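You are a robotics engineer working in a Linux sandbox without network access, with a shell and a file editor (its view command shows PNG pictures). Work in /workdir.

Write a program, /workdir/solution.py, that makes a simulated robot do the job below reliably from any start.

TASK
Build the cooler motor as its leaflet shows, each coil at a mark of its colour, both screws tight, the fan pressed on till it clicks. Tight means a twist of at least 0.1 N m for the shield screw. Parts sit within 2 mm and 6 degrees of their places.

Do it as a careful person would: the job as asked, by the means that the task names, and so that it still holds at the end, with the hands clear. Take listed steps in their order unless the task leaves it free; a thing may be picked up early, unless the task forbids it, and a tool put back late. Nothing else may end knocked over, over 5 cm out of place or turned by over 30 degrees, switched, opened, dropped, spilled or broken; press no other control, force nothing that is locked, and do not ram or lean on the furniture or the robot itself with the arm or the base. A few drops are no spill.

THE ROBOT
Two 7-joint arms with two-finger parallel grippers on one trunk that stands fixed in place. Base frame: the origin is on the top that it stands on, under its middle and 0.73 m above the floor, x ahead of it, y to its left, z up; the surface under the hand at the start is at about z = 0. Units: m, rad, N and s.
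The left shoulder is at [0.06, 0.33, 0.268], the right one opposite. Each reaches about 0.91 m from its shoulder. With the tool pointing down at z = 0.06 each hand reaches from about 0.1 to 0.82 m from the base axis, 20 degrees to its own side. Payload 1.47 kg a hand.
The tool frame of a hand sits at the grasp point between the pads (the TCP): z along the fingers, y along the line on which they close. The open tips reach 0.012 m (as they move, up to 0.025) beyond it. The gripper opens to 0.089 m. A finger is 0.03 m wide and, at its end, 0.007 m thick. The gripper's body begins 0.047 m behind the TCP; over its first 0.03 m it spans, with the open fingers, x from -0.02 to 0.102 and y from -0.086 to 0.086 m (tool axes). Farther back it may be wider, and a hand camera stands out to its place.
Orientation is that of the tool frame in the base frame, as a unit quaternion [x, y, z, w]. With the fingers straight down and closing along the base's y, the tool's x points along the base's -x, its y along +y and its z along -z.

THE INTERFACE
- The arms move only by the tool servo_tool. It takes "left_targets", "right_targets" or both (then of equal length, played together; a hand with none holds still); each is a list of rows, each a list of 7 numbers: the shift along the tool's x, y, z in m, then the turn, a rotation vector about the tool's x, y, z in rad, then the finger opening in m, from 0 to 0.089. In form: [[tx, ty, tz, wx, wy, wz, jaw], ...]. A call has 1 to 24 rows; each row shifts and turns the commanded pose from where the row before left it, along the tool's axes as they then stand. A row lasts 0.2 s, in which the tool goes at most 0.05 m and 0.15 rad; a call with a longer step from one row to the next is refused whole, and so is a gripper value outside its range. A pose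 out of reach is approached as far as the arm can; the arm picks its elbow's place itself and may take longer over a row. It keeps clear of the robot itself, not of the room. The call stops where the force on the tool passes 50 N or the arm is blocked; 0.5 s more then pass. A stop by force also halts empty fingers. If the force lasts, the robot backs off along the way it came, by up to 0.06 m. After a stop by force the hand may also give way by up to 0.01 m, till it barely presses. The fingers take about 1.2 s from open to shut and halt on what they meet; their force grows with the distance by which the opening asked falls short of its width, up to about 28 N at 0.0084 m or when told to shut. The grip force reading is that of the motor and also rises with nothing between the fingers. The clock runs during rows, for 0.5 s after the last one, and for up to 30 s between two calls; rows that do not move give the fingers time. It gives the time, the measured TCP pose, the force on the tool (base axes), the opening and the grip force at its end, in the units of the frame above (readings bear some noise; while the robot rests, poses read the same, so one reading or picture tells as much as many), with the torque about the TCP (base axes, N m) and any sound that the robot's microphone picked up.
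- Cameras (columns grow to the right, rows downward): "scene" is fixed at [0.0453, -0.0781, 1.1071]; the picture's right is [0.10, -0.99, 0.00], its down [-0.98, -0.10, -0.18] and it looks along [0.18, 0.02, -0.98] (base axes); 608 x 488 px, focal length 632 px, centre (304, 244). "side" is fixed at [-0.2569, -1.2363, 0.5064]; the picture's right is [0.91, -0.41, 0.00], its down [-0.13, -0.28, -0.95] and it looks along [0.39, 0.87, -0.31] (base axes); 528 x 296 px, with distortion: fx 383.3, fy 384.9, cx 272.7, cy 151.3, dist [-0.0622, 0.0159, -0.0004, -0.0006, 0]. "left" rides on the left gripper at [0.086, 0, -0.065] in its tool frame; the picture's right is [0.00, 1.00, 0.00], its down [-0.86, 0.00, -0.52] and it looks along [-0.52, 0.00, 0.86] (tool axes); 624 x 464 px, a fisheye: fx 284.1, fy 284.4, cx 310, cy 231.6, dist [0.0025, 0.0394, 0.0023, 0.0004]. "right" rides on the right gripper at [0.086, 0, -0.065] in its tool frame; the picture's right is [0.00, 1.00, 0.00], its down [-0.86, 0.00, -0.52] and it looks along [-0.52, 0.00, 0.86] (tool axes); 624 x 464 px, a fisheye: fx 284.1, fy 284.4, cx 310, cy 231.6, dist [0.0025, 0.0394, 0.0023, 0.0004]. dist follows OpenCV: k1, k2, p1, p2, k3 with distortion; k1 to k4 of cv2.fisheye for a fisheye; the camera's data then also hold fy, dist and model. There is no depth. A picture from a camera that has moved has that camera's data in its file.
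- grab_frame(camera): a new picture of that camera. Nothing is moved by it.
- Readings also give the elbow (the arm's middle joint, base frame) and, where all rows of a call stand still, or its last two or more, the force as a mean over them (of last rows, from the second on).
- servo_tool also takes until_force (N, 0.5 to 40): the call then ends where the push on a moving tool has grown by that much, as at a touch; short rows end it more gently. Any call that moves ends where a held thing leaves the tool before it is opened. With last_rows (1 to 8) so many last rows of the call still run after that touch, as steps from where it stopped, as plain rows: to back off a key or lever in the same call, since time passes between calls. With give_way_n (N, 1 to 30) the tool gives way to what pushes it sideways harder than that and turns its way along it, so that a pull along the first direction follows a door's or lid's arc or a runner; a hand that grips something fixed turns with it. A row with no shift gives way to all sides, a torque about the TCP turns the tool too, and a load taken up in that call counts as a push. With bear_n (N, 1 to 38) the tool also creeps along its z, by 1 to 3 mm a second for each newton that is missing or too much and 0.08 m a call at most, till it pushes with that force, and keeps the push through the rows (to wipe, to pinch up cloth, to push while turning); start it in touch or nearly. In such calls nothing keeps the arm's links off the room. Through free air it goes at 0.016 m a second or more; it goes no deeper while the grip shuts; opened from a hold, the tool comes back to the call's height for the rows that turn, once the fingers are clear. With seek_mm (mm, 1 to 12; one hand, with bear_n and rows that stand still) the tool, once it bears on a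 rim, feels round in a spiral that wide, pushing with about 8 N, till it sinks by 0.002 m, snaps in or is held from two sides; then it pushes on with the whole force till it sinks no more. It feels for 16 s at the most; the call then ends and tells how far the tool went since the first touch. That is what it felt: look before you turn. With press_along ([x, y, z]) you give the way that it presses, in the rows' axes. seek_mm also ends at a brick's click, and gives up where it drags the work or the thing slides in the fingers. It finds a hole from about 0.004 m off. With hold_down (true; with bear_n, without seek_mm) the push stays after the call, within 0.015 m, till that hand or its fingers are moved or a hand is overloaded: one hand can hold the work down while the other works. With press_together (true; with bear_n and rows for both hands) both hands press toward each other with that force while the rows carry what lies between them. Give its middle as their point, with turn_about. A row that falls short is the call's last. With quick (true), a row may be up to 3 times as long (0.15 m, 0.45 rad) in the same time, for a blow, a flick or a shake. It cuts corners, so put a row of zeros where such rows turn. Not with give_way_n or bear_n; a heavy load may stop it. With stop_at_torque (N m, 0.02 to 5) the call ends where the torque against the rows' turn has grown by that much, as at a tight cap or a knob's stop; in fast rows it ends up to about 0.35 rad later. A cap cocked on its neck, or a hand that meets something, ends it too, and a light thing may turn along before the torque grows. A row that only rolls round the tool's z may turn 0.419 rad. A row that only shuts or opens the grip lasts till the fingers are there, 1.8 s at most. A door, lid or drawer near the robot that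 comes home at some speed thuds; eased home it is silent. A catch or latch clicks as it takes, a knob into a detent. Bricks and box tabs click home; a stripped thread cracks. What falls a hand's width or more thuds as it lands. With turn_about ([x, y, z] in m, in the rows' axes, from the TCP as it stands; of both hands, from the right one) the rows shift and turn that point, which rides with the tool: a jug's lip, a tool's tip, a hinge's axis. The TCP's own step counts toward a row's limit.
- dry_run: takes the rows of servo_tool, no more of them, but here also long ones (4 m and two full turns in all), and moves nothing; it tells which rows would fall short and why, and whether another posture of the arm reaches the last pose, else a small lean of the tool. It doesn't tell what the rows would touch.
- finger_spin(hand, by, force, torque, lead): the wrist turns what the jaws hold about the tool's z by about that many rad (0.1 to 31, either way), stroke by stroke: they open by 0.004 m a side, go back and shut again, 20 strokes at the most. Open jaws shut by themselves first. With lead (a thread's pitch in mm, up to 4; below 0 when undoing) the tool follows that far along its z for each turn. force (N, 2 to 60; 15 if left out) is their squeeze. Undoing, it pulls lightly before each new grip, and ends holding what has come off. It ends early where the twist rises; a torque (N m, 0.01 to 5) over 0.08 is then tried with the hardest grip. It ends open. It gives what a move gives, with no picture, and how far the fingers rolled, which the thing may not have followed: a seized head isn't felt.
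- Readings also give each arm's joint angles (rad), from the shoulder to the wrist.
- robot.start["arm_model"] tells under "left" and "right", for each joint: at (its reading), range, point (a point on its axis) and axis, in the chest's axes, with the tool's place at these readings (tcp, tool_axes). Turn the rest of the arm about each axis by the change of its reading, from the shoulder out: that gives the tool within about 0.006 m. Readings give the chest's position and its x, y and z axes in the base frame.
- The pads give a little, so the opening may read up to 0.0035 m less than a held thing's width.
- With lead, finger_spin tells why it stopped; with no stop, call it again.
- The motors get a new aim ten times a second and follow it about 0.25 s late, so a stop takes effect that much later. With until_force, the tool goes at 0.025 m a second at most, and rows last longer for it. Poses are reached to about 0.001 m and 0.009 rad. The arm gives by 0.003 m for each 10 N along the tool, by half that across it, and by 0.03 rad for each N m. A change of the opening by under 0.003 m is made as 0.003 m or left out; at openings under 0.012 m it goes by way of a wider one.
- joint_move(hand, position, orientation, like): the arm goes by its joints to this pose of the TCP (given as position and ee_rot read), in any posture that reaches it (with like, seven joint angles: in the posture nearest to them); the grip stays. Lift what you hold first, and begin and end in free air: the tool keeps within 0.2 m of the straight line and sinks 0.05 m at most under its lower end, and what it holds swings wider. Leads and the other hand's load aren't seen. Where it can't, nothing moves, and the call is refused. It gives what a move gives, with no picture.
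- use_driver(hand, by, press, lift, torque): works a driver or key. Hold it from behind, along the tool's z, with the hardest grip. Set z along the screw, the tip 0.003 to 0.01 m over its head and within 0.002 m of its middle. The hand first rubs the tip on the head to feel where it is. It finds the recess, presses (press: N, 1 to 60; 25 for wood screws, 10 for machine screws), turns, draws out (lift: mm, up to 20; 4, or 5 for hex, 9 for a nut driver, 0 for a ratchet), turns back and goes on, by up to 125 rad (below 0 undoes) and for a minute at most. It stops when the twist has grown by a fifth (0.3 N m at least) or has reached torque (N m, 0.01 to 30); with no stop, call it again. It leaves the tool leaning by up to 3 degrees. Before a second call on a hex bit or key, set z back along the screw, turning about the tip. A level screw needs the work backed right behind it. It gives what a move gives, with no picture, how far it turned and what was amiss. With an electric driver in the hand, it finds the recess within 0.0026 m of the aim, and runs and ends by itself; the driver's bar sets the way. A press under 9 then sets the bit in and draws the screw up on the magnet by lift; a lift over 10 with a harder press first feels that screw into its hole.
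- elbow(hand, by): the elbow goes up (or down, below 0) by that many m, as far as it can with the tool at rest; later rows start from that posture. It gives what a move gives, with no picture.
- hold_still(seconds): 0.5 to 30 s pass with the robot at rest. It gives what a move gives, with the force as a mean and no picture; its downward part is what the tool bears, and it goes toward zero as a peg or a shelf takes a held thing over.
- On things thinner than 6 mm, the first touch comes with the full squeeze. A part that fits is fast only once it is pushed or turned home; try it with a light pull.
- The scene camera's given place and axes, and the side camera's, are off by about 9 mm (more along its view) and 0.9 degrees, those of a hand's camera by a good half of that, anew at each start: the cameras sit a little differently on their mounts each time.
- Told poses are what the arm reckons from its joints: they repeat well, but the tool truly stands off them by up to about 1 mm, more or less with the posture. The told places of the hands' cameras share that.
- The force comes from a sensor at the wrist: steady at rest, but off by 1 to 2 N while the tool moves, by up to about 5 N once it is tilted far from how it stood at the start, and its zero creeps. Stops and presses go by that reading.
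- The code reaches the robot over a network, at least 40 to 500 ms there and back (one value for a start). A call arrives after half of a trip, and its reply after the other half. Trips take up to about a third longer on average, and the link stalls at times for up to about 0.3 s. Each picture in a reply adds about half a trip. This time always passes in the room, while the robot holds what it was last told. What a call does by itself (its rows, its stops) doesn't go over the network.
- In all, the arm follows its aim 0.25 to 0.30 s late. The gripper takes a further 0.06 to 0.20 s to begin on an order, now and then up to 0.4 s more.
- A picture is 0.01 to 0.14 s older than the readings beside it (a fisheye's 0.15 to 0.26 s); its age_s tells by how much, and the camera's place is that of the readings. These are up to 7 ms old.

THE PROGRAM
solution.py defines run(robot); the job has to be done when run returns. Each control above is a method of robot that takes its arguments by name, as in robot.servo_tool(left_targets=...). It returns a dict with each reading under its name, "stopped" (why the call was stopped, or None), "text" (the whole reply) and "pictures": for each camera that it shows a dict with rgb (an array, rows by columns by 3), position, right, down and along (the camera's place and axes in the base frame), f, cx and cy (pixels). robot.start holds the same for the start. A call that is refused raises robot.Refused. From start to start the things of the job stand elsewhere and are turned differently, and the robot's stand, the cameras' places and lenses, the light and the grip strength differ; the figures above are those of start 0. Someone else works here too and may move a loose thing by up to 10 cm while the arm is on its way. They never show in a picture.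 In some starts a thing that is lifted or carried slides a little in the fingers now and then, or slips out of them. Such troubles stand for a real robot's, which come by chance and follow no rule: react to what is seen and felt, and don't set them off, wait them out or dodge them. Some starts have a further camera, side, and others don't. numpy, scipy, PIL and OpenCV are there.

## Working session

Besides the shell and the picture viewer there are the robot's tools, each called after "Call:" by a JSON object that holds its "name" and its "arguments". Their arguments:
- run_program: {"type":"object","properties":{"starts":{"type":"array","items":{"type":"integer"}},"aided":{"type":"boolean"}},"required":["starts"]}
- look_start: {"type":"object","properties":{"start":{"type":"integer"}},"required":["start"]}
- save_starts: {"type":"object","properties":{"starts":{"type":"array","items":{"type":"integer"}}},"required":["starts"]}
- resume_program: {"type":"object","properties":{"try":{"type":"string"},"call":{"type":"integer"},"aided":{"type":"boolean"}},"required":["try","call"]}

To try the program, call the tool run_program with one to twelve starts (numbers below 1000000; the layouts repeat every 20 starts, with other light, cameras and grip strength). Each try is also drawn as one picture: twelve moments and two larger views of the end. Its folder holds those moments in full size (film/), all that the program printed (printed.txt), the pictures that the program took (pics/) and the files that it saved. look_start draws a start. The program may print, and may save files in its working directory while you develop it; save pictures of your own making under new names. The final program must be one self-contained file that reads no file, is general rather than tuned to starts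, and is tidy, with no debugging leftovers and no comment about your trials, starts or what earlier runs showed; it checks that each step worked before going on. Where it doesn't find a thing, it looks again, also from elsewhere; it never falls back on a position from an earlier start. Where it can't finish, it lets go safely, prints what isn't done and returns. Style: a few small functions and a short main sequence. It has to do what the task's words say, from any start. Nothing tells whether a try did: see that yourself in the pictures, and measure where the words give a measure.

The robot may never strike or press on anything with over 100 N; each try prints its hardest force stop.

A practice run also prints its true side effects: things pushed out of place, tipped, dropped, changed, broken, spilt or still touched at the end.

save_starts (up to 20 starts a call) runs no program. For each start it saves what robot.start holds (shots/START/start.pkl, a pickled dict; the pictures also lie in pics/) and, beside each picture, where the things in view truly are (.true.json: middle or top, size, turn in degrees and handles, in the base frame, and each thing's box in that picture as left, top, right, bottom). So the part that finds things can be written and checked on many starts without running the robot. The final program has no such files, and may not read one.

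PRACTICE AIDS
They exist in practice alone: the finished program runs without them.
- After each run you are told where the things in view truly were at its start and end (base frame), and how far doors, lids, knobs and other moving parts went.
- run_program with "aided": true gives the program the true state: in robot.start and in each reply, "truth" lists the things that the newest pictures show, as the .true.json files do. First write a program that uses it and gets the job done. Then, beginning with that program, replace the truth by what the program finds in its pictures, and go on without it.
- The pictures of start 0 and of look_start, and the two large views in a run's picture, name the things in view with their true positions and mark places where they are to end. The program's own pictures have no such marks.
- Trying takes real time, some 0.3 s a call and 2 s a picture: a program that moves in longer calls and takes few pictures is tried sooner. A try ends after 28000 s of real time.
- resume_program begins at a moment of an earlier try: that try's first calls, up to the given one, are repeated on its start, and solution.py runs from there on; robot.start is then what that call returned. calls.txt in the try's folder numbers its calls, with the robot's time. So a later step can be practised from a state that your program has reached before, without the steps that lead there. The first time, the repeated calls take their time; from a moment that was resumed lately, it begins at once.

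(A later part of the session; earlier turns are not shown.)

View /workdir/runs/034_start47/film.png

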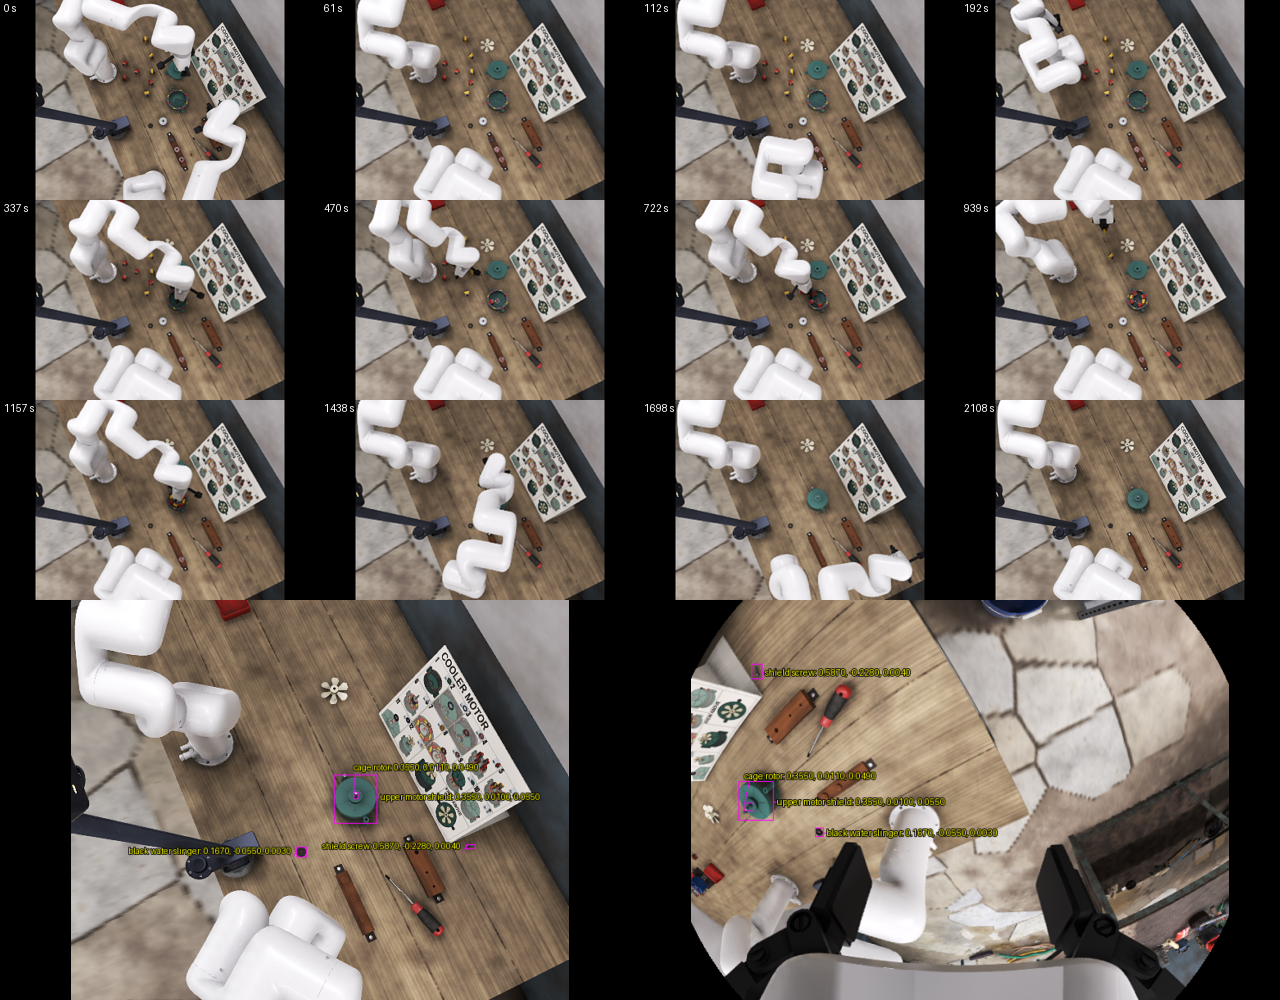

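```bash
cd /workdir; ls; wc -l src/*.py
```

```text
build.sh
cache_020_start13.pkl
cache_020_start16.pkl
cache_020_start2.pkl
cache_020_start3.pkl
cache_021_start0.pkl
cam.py
dev.py
dry_all.pkl
dry_pts.pkl
dry_pts2.pkl
dry_pts3.pkl
e1.py
e10.py
e11.py
e12.py
e2.py
e3.py
e4.py
e5.py
e6.py
e7.py
e8.py
e9.py
ed.py
lg.py
lib.py
lint.py
mk.sh
mont.py
o1.txt
o2.txt
off.pkl
old_e_arm.py
p1.py
p2.py
p3.py
pics
pm.py
runs
screws.pkl
shots
solution.py
src
start0
t1.py
t10.py
t11.py
t12.py
t13.py
t14.py
t15.py
t16.py
t17.py
t18.py
t19.py
t2.py
t20.py
t21.py
t22.py
t23.py
t24.py
t25.py
t26.py
t27.py
t28.py
t29.py
t3.py
t30.py
t31.py
t32.py
t33.py
t34.py
t35.py
t36.py
t37.py
t38.py
t39.py
t4.py
t40.py
t41.py
t42.py
t43.py
t44.py
t45.py
t46.py
t47.py
t48.py
t49.py
t5.py
t50.py
t51.py
t52.py
t53.py
t54.py
t55.py
t56.py
t57.py
t58.py
t59.py
t6.py
t60.py
t61.py
t62.py
t63.py
t64.py
t65.py
t66.py
t67.py
t68.py
t69.py
t7.py
t70.py
t71.py
t72.py
t8.py
t9.py
tints.pkl
tints2.pkl
tl.py
top.txt
v
watch.sh
x1.py
x2.py
x_collect.py
x_drive.py
x_map.py
x_probe.py
xdev.py
xlib.py
  173 src/a_geometry.py
  140 src/b_things.py
  345 src/c_vision.py
  192 src/d_arm.py
  202 src/e_bench.py
  281 src/f_moves.py
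  224 src/g_handling.py
  182 src/h_fitting.py
  183 src/i_driving.py
   43 src/z_main.py
 1965 total
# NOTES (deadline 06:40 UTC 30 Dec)
Leaflet: 1 housing; 2 washer in pocket; 3 bearing; 4 4x red coils; 5 4x yellow; 6 rotor (long shaft up); 7 spacer; 8 bearing; 9 shield; 10 2 screws; 11 slinger; 12 fan.
Layouts: rotor tilted 31deg in layout 10, lying (over the driver) in 16; shield elsewhere in 3, 18.
servo_tool gives no pictures. call ~0.5s real, picture 0.7 s real. tools: xlib.py (dev Arm class), mont.py (montage), tl.py (truth tables)
Rows are relative to persistent COMMANDED pose (track it myself). Fingertip reach beyond TCP: gap .089:.0124 .07:.0186 .05:.0226 .036:.0244 <=.026:.025
J7 dead zone = camera facing own arm base; use joint_move(like=canonical q3=0 IK; Kin class in xlib). cam.py = View class + BA on housing marks (start0 left cam delta ~[-.0023 .0052 -.0107 .005 -.0014 -.0061] cam frame)
Housing start0 centre (.355,-.089) marks r=.0527 z~.0406. Screws: phillips pan heads. washer/bearings on pedestals w/ pegs. pm.py = montage of pkl snaps
Motion: deadband 1mm/0.009rad (aim updates only when cmd differs by that), then lands with ~0.3mm random error. joint_move is absolute (within .3mm).
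Coil (frame: truth centre, +x=tenon, truth yaw): shoe x -12.7..-9.6 (+-7.5, z8..32); white plate x -9.5..-8.1 (+-9.7); tape top z40 x -5.6..4.9 (halfwidth 10.5..12.9); copper back x=7.3; tenon to x=13.3 halfwidth 2.9->5.1 z8..32
Housing: top z40, octagon inner r43.5, outer 55, slot mouth +-3.9, back r49.0 +-5.8, marks r50.3..54.8 +-6.1, bosses r66 OD15 top z40, pocket r13.3 chamfer to 14.4
WORKED (aided): washer: tips z13, grip, touch floor (z10) over pocket, open -> seats at z5..7. coil: radial grip tips z33 offset -1mm (gap reads .0165), TCP at r=.0341, lower to TCP z .075, open to .024 -> falls to z10..50 (centre r=.035).
Housing is LOOSE (slides at ~9N). Canonical posture can't reach r<~0.2 from own base (q4 limit), max r~0.72.
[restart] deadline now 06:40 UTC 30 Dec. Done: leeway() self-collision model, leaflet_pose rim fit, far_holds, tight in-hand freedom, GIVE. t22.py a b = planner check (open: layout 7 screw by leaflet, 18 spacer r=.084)
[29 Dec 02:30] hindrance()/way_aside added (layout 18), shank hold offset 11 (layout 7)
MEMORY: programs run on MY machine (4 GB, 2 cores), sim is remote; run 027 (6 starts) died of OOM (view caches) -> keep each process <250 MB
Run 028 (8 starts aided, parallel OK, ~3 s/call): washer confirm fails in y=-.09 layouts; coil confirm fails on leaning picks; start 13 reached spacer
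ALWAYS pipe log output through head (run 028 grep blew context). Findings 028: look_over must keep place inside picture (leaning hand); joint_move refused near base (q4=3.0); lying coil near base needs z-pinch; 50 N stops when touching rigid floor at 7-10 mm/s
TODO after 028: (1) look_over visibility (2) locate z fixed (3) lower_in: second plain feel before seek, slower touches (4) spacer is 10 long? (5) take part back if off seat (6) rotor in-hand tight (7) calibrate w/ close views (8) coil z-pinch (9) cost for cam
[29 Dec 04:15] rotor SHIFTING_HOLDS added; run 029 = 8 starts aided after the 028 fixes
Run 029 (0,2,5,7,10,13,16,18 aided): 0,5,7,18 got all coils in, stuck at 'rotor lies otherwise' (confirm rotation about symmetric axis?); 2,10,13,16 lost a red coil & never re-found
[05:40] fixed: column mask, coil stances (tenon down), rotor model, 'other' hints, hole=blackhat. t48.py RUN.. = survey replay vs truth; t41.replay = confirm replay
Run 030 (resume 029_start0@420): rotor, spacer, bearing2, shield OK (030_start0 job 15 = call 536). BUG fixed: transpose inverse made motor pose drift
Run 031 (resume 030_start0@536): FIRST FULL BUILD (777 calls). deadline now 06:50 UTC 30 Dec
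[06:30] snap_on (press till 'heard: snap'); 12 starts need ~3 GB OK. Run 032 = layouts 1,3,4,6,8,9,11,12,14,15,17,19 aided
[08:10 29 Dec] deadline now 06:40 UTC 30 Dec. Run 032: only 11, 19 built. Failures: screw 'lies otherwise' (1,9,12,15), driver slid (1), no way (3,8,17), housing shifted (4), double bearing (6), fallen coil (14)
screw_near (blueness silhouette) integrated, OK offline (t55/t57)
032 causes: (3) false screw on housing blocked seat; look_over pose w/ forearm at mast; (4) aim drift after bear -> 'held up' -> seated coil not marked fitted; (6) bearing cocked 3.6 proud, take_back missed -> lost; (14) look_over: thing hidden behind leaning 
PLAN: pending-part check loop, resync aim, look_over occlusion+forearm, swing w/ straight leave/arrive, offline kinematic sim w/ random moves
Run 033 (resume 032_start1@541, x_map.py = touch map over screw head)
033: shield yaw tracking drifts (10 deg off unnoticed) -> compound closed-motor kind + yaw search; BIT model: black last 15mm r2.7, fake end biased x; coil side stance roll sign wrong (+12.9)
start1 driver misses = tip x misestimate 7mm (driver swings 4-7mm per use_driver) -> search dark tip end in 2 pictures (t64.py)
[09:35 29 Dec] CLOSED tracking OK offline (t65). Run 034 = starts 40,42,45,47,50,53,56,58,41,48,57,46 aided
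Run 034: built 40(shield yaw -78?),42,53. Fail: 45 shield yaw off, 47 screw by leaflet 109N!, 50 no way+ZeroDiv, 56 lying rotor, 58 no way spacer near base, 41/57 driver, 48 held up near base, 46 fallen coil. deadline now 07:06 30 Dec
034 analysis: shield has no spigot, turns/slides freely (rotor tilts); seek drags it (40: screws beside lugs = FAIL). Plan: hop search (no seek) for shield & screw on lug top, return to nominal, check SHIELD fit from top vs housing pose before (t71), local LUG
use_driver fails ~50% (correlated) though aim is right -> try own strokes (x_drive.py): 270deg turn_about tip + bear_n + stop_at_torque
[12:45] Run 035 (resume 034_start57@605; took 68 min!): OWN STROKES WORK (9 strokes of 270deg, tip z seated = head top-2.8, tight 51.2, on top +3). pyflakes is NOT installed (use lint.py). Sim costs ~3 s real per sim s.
```

```bash
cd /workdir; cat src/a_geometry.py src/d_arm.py
```

```text
"""Builds the cooler motor of the leaflet with two arms and their hand cameras."""
import re
from contextlib import suppress
from dataclasses import dataclass
from functools import lru_cache
from itertools import islice, product

import cv2
import numpy as np
from numpy.linalg import inv as inverse
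from scipy.optimize import least_squares
from scipy.spatial import ConvexHull
from scipy.spatial.transform import Rotation

MM, DOWN = 0.001, np.array([0, 0, -1.0])


# ---------------------------------------------------------------- poses (4 x 4) and solids

def pose(axes=np.eye(3), place=(0, 0, 0)):
    matrix = np.eye(4)
    matrix[:3, :3], matrix[:3, 3] = axes, place
    return matrix


def shift(x=0.0, y=0.0, z=0.0):
    return pose(place=(x, y, z))


def turn(axis, degrees):
    return pose(Rotation.from_euler(axis, degrees, degrees=True).as_matrix())


def carried(at, points):
    return np.asarray(points) @ at[:3, :3].T + at[:3, 3]


def nudged(at, step):
    """The pose moved by step[:3] and turned about its own origin by step[3:], in base axes."""
    return pose(Rotation.from_rotvec(step[3:]).as_matrix() @ at[:3, :3], at[:3, 3] + step[:3])


def step_between(start, end):
    return np.r_[end[:3, 3] - start[:3, 3], Rotation.from_matrix(end[:3, :3] @ start[:3, :3].T).as_rotvec()]


def length(vector):
    return float(np.linalg.norm(vector))


def unit(vector):
    return vector / np.linalg.norm(vector, axis=-1, keepdims=True)


def heading(vector):
    return float(np.degrees(np.arctan2(vector[1], vector[0])))


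def apart(first, second):
    """The level distance between two poses."""
    return length(first[:2, 3] - second[:2, 3])


class Solid:
    """A convex body of one colour, from its corners in mm."""

    def __init__(self, corners, colour, smooth=False):
        self.corners, self.colour, self.smooth = np.array(corners, float) * MM, colour, smooth
        planes = np.unique(ConvexHull(self.corners).equations.round(6), axis=0).astype(np.float32)
        self.normals, self.offsets = planes[:, :3], planes[:, 3]
        self.centre = self.corners.mean(0)
        self.radius = np.linalg.norm(self.corners - self.centre, axis=1).max()
        axis = np.abs(self.normals).argmax(1)
        self.sides = 2 * axis + (self.normals[np.arange(len(axis)), axis] > 0)
        if smooth:
            self.sides[axis < 2] = 0

    def placed(self, at):
        return Solid(carried(at, self.corners) / MM, self.colour, self.smooth)


def rod(colour, z, radius, top_radius=None, x=0.0, y=0.0):
    """An upright cylinder or cone."""
    count = 16 if radius < 10 else 24 if radius < 30 else 48
    angles = np.arange(count) * 2 * np.pi / count
    return Solid([(x + r * np.cos(a), y + r * np.sin(a), height) for a in angles
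                  for r, height in zip((radius, top_radius or radius), z)], colour, smooth=True)


def slab(colour, x, y, z, far_y=None):
    """A box, whose width may change along x."""
    return Solid([(a, b, c) for a, ys in zip(x, (y, far_y or y)) for b in ys for c in z], colour)


def prism(colour, outline, z):
    return Solid([(x, y, height) for x, y in outline for height in z], colour)


def tube(start, end, radius):
    """A cylinder round the line between two points in m, reaching a little past both."""
    axes = Rotation.align_vectors([end - start], [(0, 0, 1)])[0].as_matrix()
    return rod("any", (-0.6 * radius, length(end - start) / MM + 0.6 * radius), radius).placed(pose(axes, start))


def both(half):
    return -half, half


def cast(solids, at, eye, rays):
    """For each unit ray: the distance to the first face met, and that face's number (-1 for none)."""
    eye, rays = carried(inverse(at), eye), (rays @ at[:3, :3]).astype(np.float32)
    depth, face = np.full(len(rays), np.inf, np.float32), np.full(len(rays), -1)
    for solid, number in zip(solids, np.cumsum([0] + [len(solid.sides) for solid in solids])):
        towards = (solid.centre - eye).astype(np.float32)
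        near = np.flatnonzero(towards @ towards - (rays @ towards) ** 2 < solid.radius ** 2)
        slope = solid.normals @ rays[near].T
        reach = -(solid.offsets + solid.normals @ eye.astype(np.float32))[:, None] / (slope + 1e-12)
        entering = np.where(slope < 0, reach, -np.inf)
        first = entering.max(0)
        hit = (first > 0) & (first < np.where(slope > 0, reach, np.inf).min(0)) & (first < depth[near])
        depth[near[hit]] = first[hit]
        face[near[hit]] = number + entering[:, hit].argmax(0)
    return depth, face


def clearance(solids, at, points, enough=0.03):
    """How far the points keep off the solids, up to `enough`; below 0 where one is inside."""
    points, least = carried(inverse(at), points), enough
    for solid in solids:
        near = points[np.linalg.norm(points - solid.centre, axis=1) < solid.radius + least]
        if len(near):
            least = min(least, float((near @ solid.normals.T + solid.offsets).max(1).min()))
    return least


def skin(solids, spacing):
    """Points all over the solids' surfaces."""
    points = []
    for solid in solids:
        for a, b, c in solid.corners[ConvexHull(solid.corners).simplices]:
            count = int(max(length(b - a), length(c - a), length(c - b)) / spacing) + 2
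            u, v = np.mgrid[:count, :count].reshape(2, -1, 1) / (count - 1)
            points.append((a + u * (b - a) + v * (c - a))[(u + v)[:, 0] < 1.001])
    points = np.concatenate(points)
    return points[np.unique((points / spacing * 1.5).round(), axis=0, return_index=True)[1]]


def finger_reach(gap):
    """How far the fingertips stand beyond the TCP at this opening."""
    return float(np.interp(gap, [0.026, 0.036, 0.05, 0.07, 0.089], [0.025, 0.0244, 0.0226, 0.0186, 0.0124]))


@lru_cache(maxsize=None)
def gripper(gap_mm):
    """The gripper in its tool frame: two tips, two fingers, two links, body, box, wrist, camera."""
    half, tip = gap_mm / 2, finger_reach(gap_mm * MM) / MM
    sides = (1, -1)
    return ([slab("tool", both(15), (s * half, s * (half + 7)), (tip - 11, tip)) for s in sides]
            + [slab("tool", both(15), (s * half, s * (half + 12.5)), (tip - 47, tip - 11)) for s in sides]
            + [Solid([(x, s * y, z) for x in both(13) for y, z in (
                (half + 2, tip - 40), (half + 22, tip - 33), (50 + 0.38 * gap_mm, -42),
                (50 + 0.38 * gap_mm, -68), (8, -68))], "tool") for s in sides]
            + [Solid([(s * x, y, z) for s in sides for y in both(52)
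                      for x, z in ((22, -47), (35, -62), (35, -155))], "tool"),
               slab("tool", (-52, -30), both(18), (-112, -75)),
               rod("tool", (-250, -155), 46),
               slab("tool", (30, 108), both(18), (-110, -47))])


@lru_cache(maxsize=None)
def gripper_skin(gap_mm):
    solids = gripper(gap_mm)
    return np.concatenate([skin(solids[:4], 0.004), skin(solids[4:], 0.012)])


# ---------------------------------------------------------------- the arms

OPEN, SPARE, LONGEST_STRETCH = 0.089, 0.007, 0.635
HOPS = [turn("z", angle)[:2, 0] * radius for radius, step in ((0, 360), (0.0012, 60), (0.0023, 36)) for angle in turns(step)]


class Trouble(Exception):
    """A step did not go as planned and has to be tried anew."""


@dataclass(eq=False)
class Hold:
    tool: np.ndarray  # in the thing's frame
    width: float
    cost: float
    opening: float  # on the way to the thing


def tool_down(place, camera_heading, pitch=0.0):
    """Fingers down, the camera on the side of that heading; pitch swings the fingers toward the camera's side."""
    return shift(*place) @ turn("z", camera_heading) @ turn("x", 180) @ turn("y", pitch)


class Arm:
    """One arm: `tool` is where it stands, `aim` where it was told to, `grasp` the held thing's pose in the tool."""

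    def __init__(self, robot, side):
        self.robot, self.side = robot, side
        model, chest = robot.start["arm_model"][side], np.array(robot.start["chest position"])
        self.zero, self.limits = np.array(model["at"]), np.array(model["range"])
        self.axes, self.pivots = unit(np.array(model["axis"])), np.array(model["point"]) + chest
        self.zero_tool = pose(Rotation.from_matrix(np.array(model["tool_axes"]).T).as_matrix(), model["tcp"] + chest)
        self.base = self.pivots[0] * (1, 1, 0)
        self.offset, self.mounts, self.held, self.grasp = np.zeros(6), [], None, None
        self.parked = self.clicked = self.halted = False
        self.read(robot.start)
        self.aim, self.jaw = self.tool, OPEN

    def read(self, reply):
        self.tool = pose(Rotation.from_quat(reply[f"{self.side}_ee_rot"]).as_matrix(), reply[f"{self.side}_position"])
        self.gap, self.angles = reply[f"{self.side}_finger_gap"], np.array(reply[f"{self.side}_joint angles"])
        self.push = reply[f"{self.side}_ft_force"][2]
        self.clicked |= bool(re.search("heard:.*(snap|click)", reply["text"]))
        if self.held:
            self.held.at = self.tool @ self.grasp
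            if self.gap < 0.003 or "left the tool" in (reply["stopped"] or ""):
                lost, self.held, self.aim = self.held, None, self.tool
                lost.score = 0.0
                raise Trouble(f"the {lost.kind.name} slipped out")
        return reply

    def view(self, picture, links):
        """The view for a picture just taken; the camera's told place is steadier than the tool's."""
        self.mounts.append(inverse(self.tool) @ told_pose(picture))
        mount = np.mean(self.mounts, axis=0)
        self.mount = pose(Rotation.from_matrix(mount[:3, :3]).as_matrix(), mount[:3, 3])
        return View(picture, told_pose(picture) @ inverse(self.mount), self.gap, self.offset, links)

    def unmasked(self, view):
        """The same view with the held thing left in it."""
        return View(view.picture, view.tool, self.gap, self.offset)

    def outline(self):
        """Points of the gripper and its load, in the tool frame."""
        hand = gripper_skin(round(max(self.gap, self.jaw) / MM))
        return np.r_[hand, carried(self.grasp, self.held.kind.corners)] if self.held else hand

    def links(self, with_hand):
        pivots = self.chain(self.angles[None])[1][0]
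        hand = [tube(pivots[4], self.tool[:3, 3], 110)] if with_hand else []
        return [tube(pivots[1], pivots[3], 65), tube(pivots[3], pivots[4], 65)] + hand

    def chain(self, angles):
        """For rows of joint angles: the tool poses, a point on each joint's axis, and these axes."""
        at, pivots, axes = np.tile(np.eye(4), (len(angles), 1, 1)), [], []
        for pivot, axis, change in zip(self.pivots, self.axes, (angles - self.zero).T):
            pivots.append(at[:, :3, :3] @ pivot + at[:, :3, 3])
            axes.append(at[:, :3, :3] @ axis)
            joint = np.tile(np.eye(4), (len(angles), 1, 1))
            joint[:, :3, :3] = Rotation.from_rotvec(change[:, None] * axis).as_matrix()
            joint[:, :3, 3] = pivot - joint[:, :3, :3] @ pivot
            at = at @ joint
        return at @ self.zero_tool, np.stack(pivots, 1), np.stack(axes, 1)

    def postures(self, tools):
        """Joint angles for each tool pose, and how awkward they are (infinite where out of reach)."""
        tools = np.array(tools)
        wrists = tools[:, :3, 3] - 0.25 * tools[:, :3, 2] - self.base
        angles = np.tile([0, 0.2, 0, 1.4, 0, 1.2, 0], (len(tools), 1))
        angles[:, 0] = np.arctan2(wrists[:, 1], wrists[:, 0]) * self.axes[0, 2]
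        at, _, axes = self.chain(angles)
        angles[:, 6] = np.arctan2((np.cross(at[:, :3, 0], tools[:, :3, 0]) * axes[:, 6]).sum(1),
                                  (at[:, :3, 0] * tools[:, :3, 0]).sum(1))
        ease, bounded = np.array([1, 1, 0.15, 1, 1, 1, 1]), [1, 3, 5]
        for _ in range(25):
            at, pivots, axes = self.chain(angles)
            turning = Rotation.from_matrix(tools[:, :3, :3] @ at[:, :3, :3].transpose(0, 2, 1)).as_rotvec()
            error = np.c_[tools[:, :3, 3] - at[:, :3, 3], 0.3 * turning]
            rates = np.concatenate([np.cross(axes, at[:, None, :3, 3] - pivots), 0.3 * axes], 2) * ease[:, None]
            step = (rates @ np.linalg.solve(rates.transpose(0, 2, 1) @ rates + 1e-4 * np.eye(6), error[..., None]))[..., 0]
            angles += ease * step / np.maximum(1, 2 * np.abs(step).max(1, keepdims=True))
            angles[:, bounded] = np.clip(angles[:, bounded], *(self.limits[bounded] + (0.08, -0.08)).T)
        angles = (angles + np.pi) % (2 * np.pi) - np.pi
        spare = np.minimum(angles - self.limits[:, 0], self.limits[:, 1] - angles)
        stretch = np.linalg.norm(pivots[:, 4] - pivots[:, 1], axis=1)
        cost = (np.abs(angles[:, 2]) + 0.3 * np.abs(angles[:, 4]) + 3 * np.maximum(0.4 - spare, 0).sum(1)
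                + 30 * np.maximum(stretch - 0.6, 0) + 0.05 * np.abs(angles[:, 6]))
        reached = (np.linalg.norm(error, axis=1) < 0.001) & (spare.min(1) > 0.07) & (stretch < LONGEST_STRETCH)
        return angles, np.where(reached, cost, np.inf)

    def short_of(self, tool):
        return length(step_between(self.tool, tool) * (1, 1, 1, 0.1, 0.1, 0.1))

    def jump(self, tool, angles):
        """Goes there by the joints; False if the robot finds no way."""
        try:
            self.read(self.robot.joint_move(
                hand=self.side, position=tool[:3, 3].tolist(), like=np.clip(angles, *self.limits.T).tolist(),
                orientation=Rotation.from_matrix(tool[:3, :3]).as_quat().tolist()))
        except self.robot.Refused:
            return False
        arrived = self.short_of(tool) < 0.004
        self.aim, self.parked = tool if arrived else self.tool, False
        return arrived

    def rows(self, rows, **options):
        targets = [[*map(float, row), float(self.jaw)] for row in rows]
        return self.read(self.robot.servo_tool(**{f"{self.side}_targets": targets}, **options))

    def feel(self, tool, force=3, pace=0.0012):
        """Goes there in a straight line at `pace` m a row till it meets that force; gives the way left."""
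        whole = step_between(self.aim, tool)
        count = int(max(length(whole[:3]) / pace, length(whole[3:]) / 0.14)) + 1
        way = [nudged(self.aim, whole * index / count) for index in range(count + 1)]
        for first in range(0, count, 24):
            part = way[first:first + 25]
            stopped = self.rows([step_between(np.eye(4), inverse(a) @ b) for a, b in zip(part, part[1:])],
                                **{"until_force": force} if force else {})["stopped"]
            self.aim = part[-1]
            if stopped:
                along = unit(whole[:3] + 1e-9)
                on_line = shift(*along * (along @ (self.tool - self.aim)[:3, 3])) @ self.aim
                self.aim = on_line if "row's line" in stopped else self.tool
                break
        self.halted = bool(stopped)
        if not stopped and self.short_of(self.aim) > 0.002:
            self.aim = self.tool
        return self.short_of(tool)

    def slide(self, tool, force=None):
        """Goes there in a straight line that should be free."""
        if self.feel(tool, force, pace=0.025) > 0.004 and (self.halted or self.feel(tool, force, pace=0.025) > 0.004):
            raise Trouble(f"the {self.side} hand was held up")

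    def hop_down(self, enough, force=3):
        """Touches down here and round about, without dragging anything along, till the tool gets lower than
        `enough`; True if it did, else it ends where it got lowest."""
        def touch(aside):
            self.feel(shift(*aside, self.tool[2, 3] + 0.003 - start[2, 3]) @ start, force=None, pace=0.004)
            self.feel(shift(z=enough - 0.003 - self.aim[2, 3]) @ self.aim, force)
            note("hop", (aside * 1e3).round(1), round((self.tool[2, 3] - enough) * 1e3, 1))
            return self.tool[2, 3]

        start, heights = self.aim, []
        for aside in HOPS:
            heights.append(touch(aside))
            if heights[-1] < enough:
                return True
        return touch(HOPS[np.argmin(heights)]) < enough

    def rise(self, height):
        self.feel(shift(z=height) @ self.aim, force=None, pace=0.02)

    def grip(self, opening):
        if opening != self.jaw:
            self.jaw = min(opening, OPEN)
            self.rows([np.zeros(6)])

    def hold(self):
        return Hold(inverse(self.grasp), self.gap, 0, self.gap + SPARE + 0.001)

    def release(self):
        self.held = None
        self.grip(self.hold().opening)

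    def bear(self, way, force, **options):
        """Presses along a way in base axes."""
        reply = self.rows([np.zeros(6)] * 8, bear_n=force, press_along=(way @ self.tool[:3, :3]).tolist(), **options)
        self.aim = self.tool
        return reply
```

```bash
cd /workdir; cat src/f_moves.py
```

```text
# ---------------------------------------------------------------- getting about

SAFE_HEIGHT, FOREARM = 0.12, 0.055


def raised(tool, outline, height=SAFE_HEIGHT):
    """The pose, lifted till the outline is that high."""
    return shift(z=max(height - (outline @ tool[2, :3]).min() - tool[2, 3], 0)) @ tool


def forearm_room(bench, arm, postures):
    """How far the forearm's middle keeps off the tall things in these postures, up to what it needs."""
    pivots = arm.chain(np.array(postures))[1]
    line = np.linspace(pivots[:, 3], pivots[:, 4], 10).reshape(-1, 3)
    return min(clearance(thing.kind.solids, thing.at, line, FOREARM) for thing in bench.of(LEAFLET) + bench.stands[:1])


def leeway(bench, arm, tools, gap):
    """For each pose: how far it keeps outside of what the robot forbids round the columns of its arms."""
    def distance(points, base):
        places = tools[:, :2, :3] @ np.transpose(points) + tools[:, :2, 3:]
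        return np.linalg.norm(places - base[:2, None], axis=1).min(1)
    pads = [(-0.004, side * (gap / 2 + 0.003), 0.003) for side in (1, -1)]
    body = [(0, 0, 0), (0.07, 0, -0.08), (0, 0, -0.25)]
    return np.minimum(distance(pads, arm.base + (0.016, 0, 0)) - 0.08, distance(body, bench.other(arm).base) - 0.215)


def best_tool(bench, arm, tools, gap, load=(), but=None, extra=0.0, margin=0.0003):
    """(cost, index) of the handiest of these poses that the arm reaches from above, its fingers `gap` apart,
    carrying the points `load`, and with that margin between the hand and all things."""
    tools, hand = np.array(tools), gripper_skin(round(gap / MM))
    outline, spare = np.array([*hand, *load]), leeway(bench, arm, tools, gap)
    lowest = (hand @ tools[:, 2, :3].T).min(0) + tools[:, 2, 3]
    usable = np.flatnonzero((tools[:, 2, 2] < -0.5) & (np.abs(tools[:, 2, 1]) < 0.24) & (lowest > -0.0015) & (spare > 0))
    best = np.inf, None
    if not len(usable):
        return best
    angles, costs = arm.postures([*tools[usable], *(raised(tool, outline) for tool in tools[usable])])
    low, high = np.split(angles, 2)
    costs = costs.reshape(2, -1).sum(0) + (extra + 10 * np.abs(tools[:, 2, 1]) + 300 * np.maximum(0.008 - spare, 0))[usable]
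    costs[np.abs(low - high).max(1) > 1.5] = np.inf
    for row in np.argsort(costs):
        if costs[row] >= best[0]:
            break
        room = bench.room(tools[usable[row]], hand, but)
        if room > margin and forearm_room(bench, arm, [low[row], high[row]]) >= FOREARM:
            best = min(best, (costs[row] + 0.004 / (room + 0.001), usable[row]))
    return best


def way_is_free(bench, arm, stops):
    """Whether the arm keeps clear of all things, or as clear as at its ends, as the joints go evenly through these postures."""
    outline, ends = arm.outline()[::3], np.array(stops)[[0, -1]]
    margin = min(0.012, *(bench.room(tool, outline, arm.held) - 0.002 for tool in arm.chain(ends)[0]))
    postures = np.concatenate([np.linspace(a, b, 14)[1:-1] for a, b in zip(stops, stops[1:])])
    return forearm_room(bench, arm, postures) > forearm_room(bench, arm, ends) - 0.005 and all(
        carried(tool, outline)[:, 2].min() > 0.05 and bench.room(tool, outline, arm.held) > margin
        for tool in arm.chain(postures)[0])


def lift(arm, height=SAFE_HEIGHT):
    way = raised(arm.aim, arm.outline(), height)[2, 3] - arm.aim[2, 3]
    if way > 0.003:
        arm.rise(way)


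def leap(bench, arm, tool):
    """Takes the hand to a pose by the joints, if need be by way of a higher one; False if there is no such way."""
    for share, height in ((None, 0), (1, 0.17), (0.85, 0.22), (0.7, 0.3), (1.2, 0.3)):
        tools = [tool]
        if share:
            middle = arm.chain((arm.angles + arm.postures(tools)[0]) / 2)[0][0]
            middle[:2, 3] = arm.base[:2] + share * (middle[:2, 3] - arm.base[:2])
            tools.insert(0, raised(middle, arm.outline(), height))
        angles, costs = arm.postures(tools)
        if np.isfinite(costs).all() and way_is_free(bench, arm, [arm.angles, *angles]) and all(map(arm.jump, tools, angles)):
            return True
    return False


def gate(bench, arm, tool):
    """A roomier pose from which a straight way leads to this one, or else the pose itself."""
    for x, y in ((0.32, 0.6), (0.36, 1), (0.3, 0), (0.2, 1.7), (0, 1.7)):
        way = np.array([x, y * arm.base[1], 0.25]) - tool[:3, 3]
        tools = np.array([shift(*share * way * min(1, 0.18 / length(way))) @ tool for share in (0, 0.33, 0.67, 1)])
        angles, costs = arm.postures(tools)
        if (np.isfinite(costs).all() and np.abs(np.diff(angles, axis=0)).max() < 1 and way_is_free(bench, arm, angles)
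                and leeway(bench, arm, tools[1:], arm.gap).min() > 0):
            return tools[-1]
    return tool


def swing(bench, arm, tool):
    """Lifts the hand and takes it to a pose in free air. Out of a tight spot, and into one, it goes in a straight line."""
    lift(arm)
    if leap(bench, arm, tool):
        return
    for height in (SAFE_HEIGHT, 0.25):
        lift(arm, height)
        arm.feel(gate(bench, arm, arm.aim), force=None, pace=0.025)
        if leap(bench, arm, tool):
            return
        if leap(bench, arm, gate(bench, arm, tool)):
            return arm.slide(tool)
    raise Trouble(f"the {arm.side} arm finds no way")


def park(bench, arm):
    """Takes the hand high up and out to its own side."""
    if not arm.parked:
        y = min(1.7 * arm.base[1], bench.area[1][1] + 0.05)
        swing(bench, arm, tool_down((0.32 if abs(y) < 0.5 else 0.24, y, 0.42), np.sign(y) * 30))
        arm.parked = True


def travel(bench, arm, tool):
    park(bench, bench.other(arm))
    swing(bench, arm, tool)


def look_over(bench, arm, tool, place):
    """Takes the hand above a pose, its camera as nearly over the place as still shows it; gives the view."""
    def shown(tool):
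        camera = tool @ arm.mount
        rays = unit(place + level_shifts(0.005, 2) - camera[:3, 3])
        return (rays @ camera[:3, 2]).mean() > 0.84 and cast(gripper(round(arm.gap / MM))[:-1], tool, camera[:3, 3], rays)[1].max() < 0

    outline = arm.outline()
    high = raised(tool, outline, max(SAFE_HEIGHT, place[2] + 0.05))
    aside = (place - (high @ arm.mount)[:3, 3]) * (1, 1, 0)
    tools = np.array([shift(*aside * share) @ high @ shift(y=side) for side in (0, -0.02, 0.02) for share in (1, 0.7, 0.4, 0.2, 0)])
    (angles, costs), (plain, cost) = arm.postures(tools), arm.postures([high])
    good = (costs < cost + 0.5) & (np.abs(angles - plain).max(1) < 1) & (leeway(bench, arm, tools, arm.gap) > 0.004)
    travel(bench, arm, next((tool for tool, posture in zip(tools[good], angles[good]) if shown(tool) and bench.room(
        tool, outline, arm.held) > 0.015 and forearm_room(bench, arm, [posture]) >= FOREARM), high))
    return bench.look(arm)


def come_down(arm, tool):
    """Goes level to above the pose and warily down to it."""
    arm.slide(shift(z=max(arm.aim[2, 3] - tool[2, 3], 0)) @ tool)
    arm.slide(tool, force=5)


def viewpoints(arm, place, distance, pitches):
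    """Tool poses from which the camera looks at the place."""
    ahead = carried(arm.mount, (0, 0, distance))
    tools = [tool_down((0, 0, 0), angle, pitch) for pitch in pitches for angle in turns(30)]
    return [shift(*(place - carried(tool, ahead))) @ tool for tool in tools]


def look_at(bench, places, distance):
    """Views of these places, each by the arm that gets there best."""
    hand, rounds, views = gripper_skin(round(OPEN / MM)), [], []
    for place in places:
        options = []
        for arm in bench.arms:
            if not arm.held:
                tools = [raised(tool, hand) for tool in viewpoints(arm, place, distance, (22, 5, 40))]
                cost, index = best_tool(bench, arm, tools, OPEN, extra=np.repeat((0, 1, 1), 12), margin=0.025)
                options.append((cost + 0.3 * arm.parked + length(place - arm.base), arm, tools[index or 0]))
        rounds.append(min(options, key=lambda option: option[0]))
    for cost, arm, tool in sorted(rounds, key=lambda option: (option[1].parked, option[1].side)):
        if np.isfinite(cost):
            arm.grip(OPEN)
            try:
                travel(bench, arm, tool)
            except Trouble:
                continue
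            views.append(bench.look(arm))
    return views


def grid(area, spacing):
    """Places that cover the area, row after row."""
    xs, ys = (low + (high - low) * (np.arange(count) + 0.5) / count
              for low, high in area for count in [round((high - low) / spacing)])
    return [np.array([x, y, 0.0]) for row, y in enumerate(ys) for x in xs[::-1 if row % 2 else 1]]


def calibrate(bench, arm):
    """Finds how the hand's camera truly sits, from the housing's marks seen from several sides."""
    housing, hand = bench.part(HOUSING), arm.outline()
    marks = [(turn("z", angle) @ shift(MARK_RADIUS, 0, 0.0212))[:3, 3] for angle in turns(45)]
    tools = [tool @ shift(y=aside) for distance in (0.2, 0.27) for aside in (0, 0.04, -0.04)
             for tool in viewpoints(arm, housing.place, distance, (0, 20, 35))]
    angles, costs = arm.postures(tools)
    usable = [index for index in np.flatnonzero((costs < costs.min() + 1.5) & (leeway(bench, arm, np.array(tools), OPEN) > 0))
              if carried(tools[index], hand)[:, 2].min() > 0.11 and bench.room(tools[index], hand[::4]) > 0.025]
    traits = np.array([[*carried(inverse(tools[index]), housing.place) / 0.1, *tools[index][:2, 1]] for index in usable])
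    chosen = [0]
    for _ in range(5):
        chosen.append(np.linalg.norm(traits[:, None] - traits[chosen], axis=2).min(1).argmax())
    views, seen = [], []
    for index in sorted((usable[number] for number in chosen), key=lambda index: angles[index, 6]):
        travel(bench, arm, tools[index])
        view = bench.look(arm)
        at = best_poses(HOUSING, [housing.at @ turn("z", angle) for angle in range(-12, 13, 4)], [view], 0.03)[0]
        for _ in range(2):
            at = refine(HOUSING, at, [view], (8, 8, 10, 1, 1, 4))[0]
        views.append(view)
        seen.append(view.project(carried(at, marks)))

    def errors(guess):
        arm.offset[:] = guess[:6]
        at = nudged(housing.at, np.r_[guess[6:8], 0, 0, 0, guess[8]])
        return np.r_[np.ravel([view.project(carried(at, marks)) for view in views]) - np.ravel(seen), 30 * guess[:6]]

    fit = least_squares(errors, np.zeros(9), loss="soft_l1", f_scale=0.5, x_scale=0.01)
    misfit = np.median(np.abs(errors(fit.x)))
    note("calibrated", arm.side, fit.x.round(4), round(misfit, 2), np.abs(errors(fit.x)[:-6]).reshape(len(views), -1).mean(1).round(2))
    housing.at = nudged(housing.at, np.r_[fit.x[6:8], 0, 0, 0, fit.x[8]])
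    if misfit > 1:
        raise Trouble(f"the {arm.side} camera's pictures disagree")
    return views


def persist(action, bench, *arguments, tries=3):
    """Repeats an action that runs into trouble, each time from a safe height."""
    for left in reversed(range(tries)):
        try:
            for arm in bench.arms:
                lift(arm)
            return action(bench, *arguments)
        except Trouble as trouble:
            print(f"{trouble}; trying again" if left else trouble)
            if not left:
                raise


def read_marks(bench, views):
    """Notes which of the housing's marks are red and which yellow."""
    for angle in turns(45):
        mark = (bench.motor @ turn("z", angle) @ shift(MARK_RADIUS, 0, MARK_HEIGHT))[None, None, :3, 3]
        kind = max(bench.marks, key=lambda kind: sum(view.votes(kind.key, view.pixels(mark)) for view in views))
        bench.marks[kind].append(angle)


def survey(bench):
    """Finds the housing, measures the cameras on it and looks over the bench around it."""
    views = [bench.look(arm, bench.robot.start) for arm in bench.arms]
    bench.place_leaflet(views)
    bench.search([HOUSING], views, bench.area)
    if not bench.of(HOUSING):
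        views = look_at(bench, grid(((0.2, 0.5), bench.area[1]), 0.3), 0.35)
        bench.place_leaflet(views)
        bench.search([HOUSING], views, bench.area)
    if not bench.of(HOUSING):
        raise Trouble("the housing is not to be seen")
    housing = bench.of(HOUSING)[0]
    housing.fitted = True
    bench.area = (-0.02, housing.place[0] + 0.3), (housing.place[1] - 0.56, housing.place[1] + 0.56)
    close = [view for arm in bench.arms for view in persist(calibrate, bench, arm)]
    read_marks(bench, close)
    bench.place_leaflet(views + close)
    views = close + look_at(bench, grid(bench.area, 0.23), 0.28)
    bench.place_leaflet(views)
    bench.search(KINDS, views, bench.area)


def find(bench, kind):
    """The loose things of a kind. Looks for what has gone from its place, in ever wider rounds."""
    for gone in [thing for thing in bench.things if not thing.score]:
        bench.things.remove(gone)
        known, middle = len(bench.things), gone.place * (1, 1, 0)
        for reach, spacing in ((0.1, 0.1), (0.22, 0.15)):
            if len(bench.things) == known:
                views = look_at(bench, grid(square(middle, reach), spacing), 0.24)
                bench.search([gone.kind], views, square(middle, reach + 0.08), on_top=True)
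        for thing in bench.things[known:]:
            thing.tried = gone.tried
    for spacing, distance in ((0.23, 0.3), (0.16, 0.22)):
        if all(thing.fitted for thing in bench.of(kind)):
            bench.search(KINDS, look_at(bench, grid(bench.area, spacing), distance), bench.area, on_top=spacing < 0.2)
    loose = [thing for thing in bench.of(kind) if not thing.fitted]
    if not loose:
        bench.mistakes.clear()
        raise Trouble(f"no {kind.name} is to be seen")
    return loose
```

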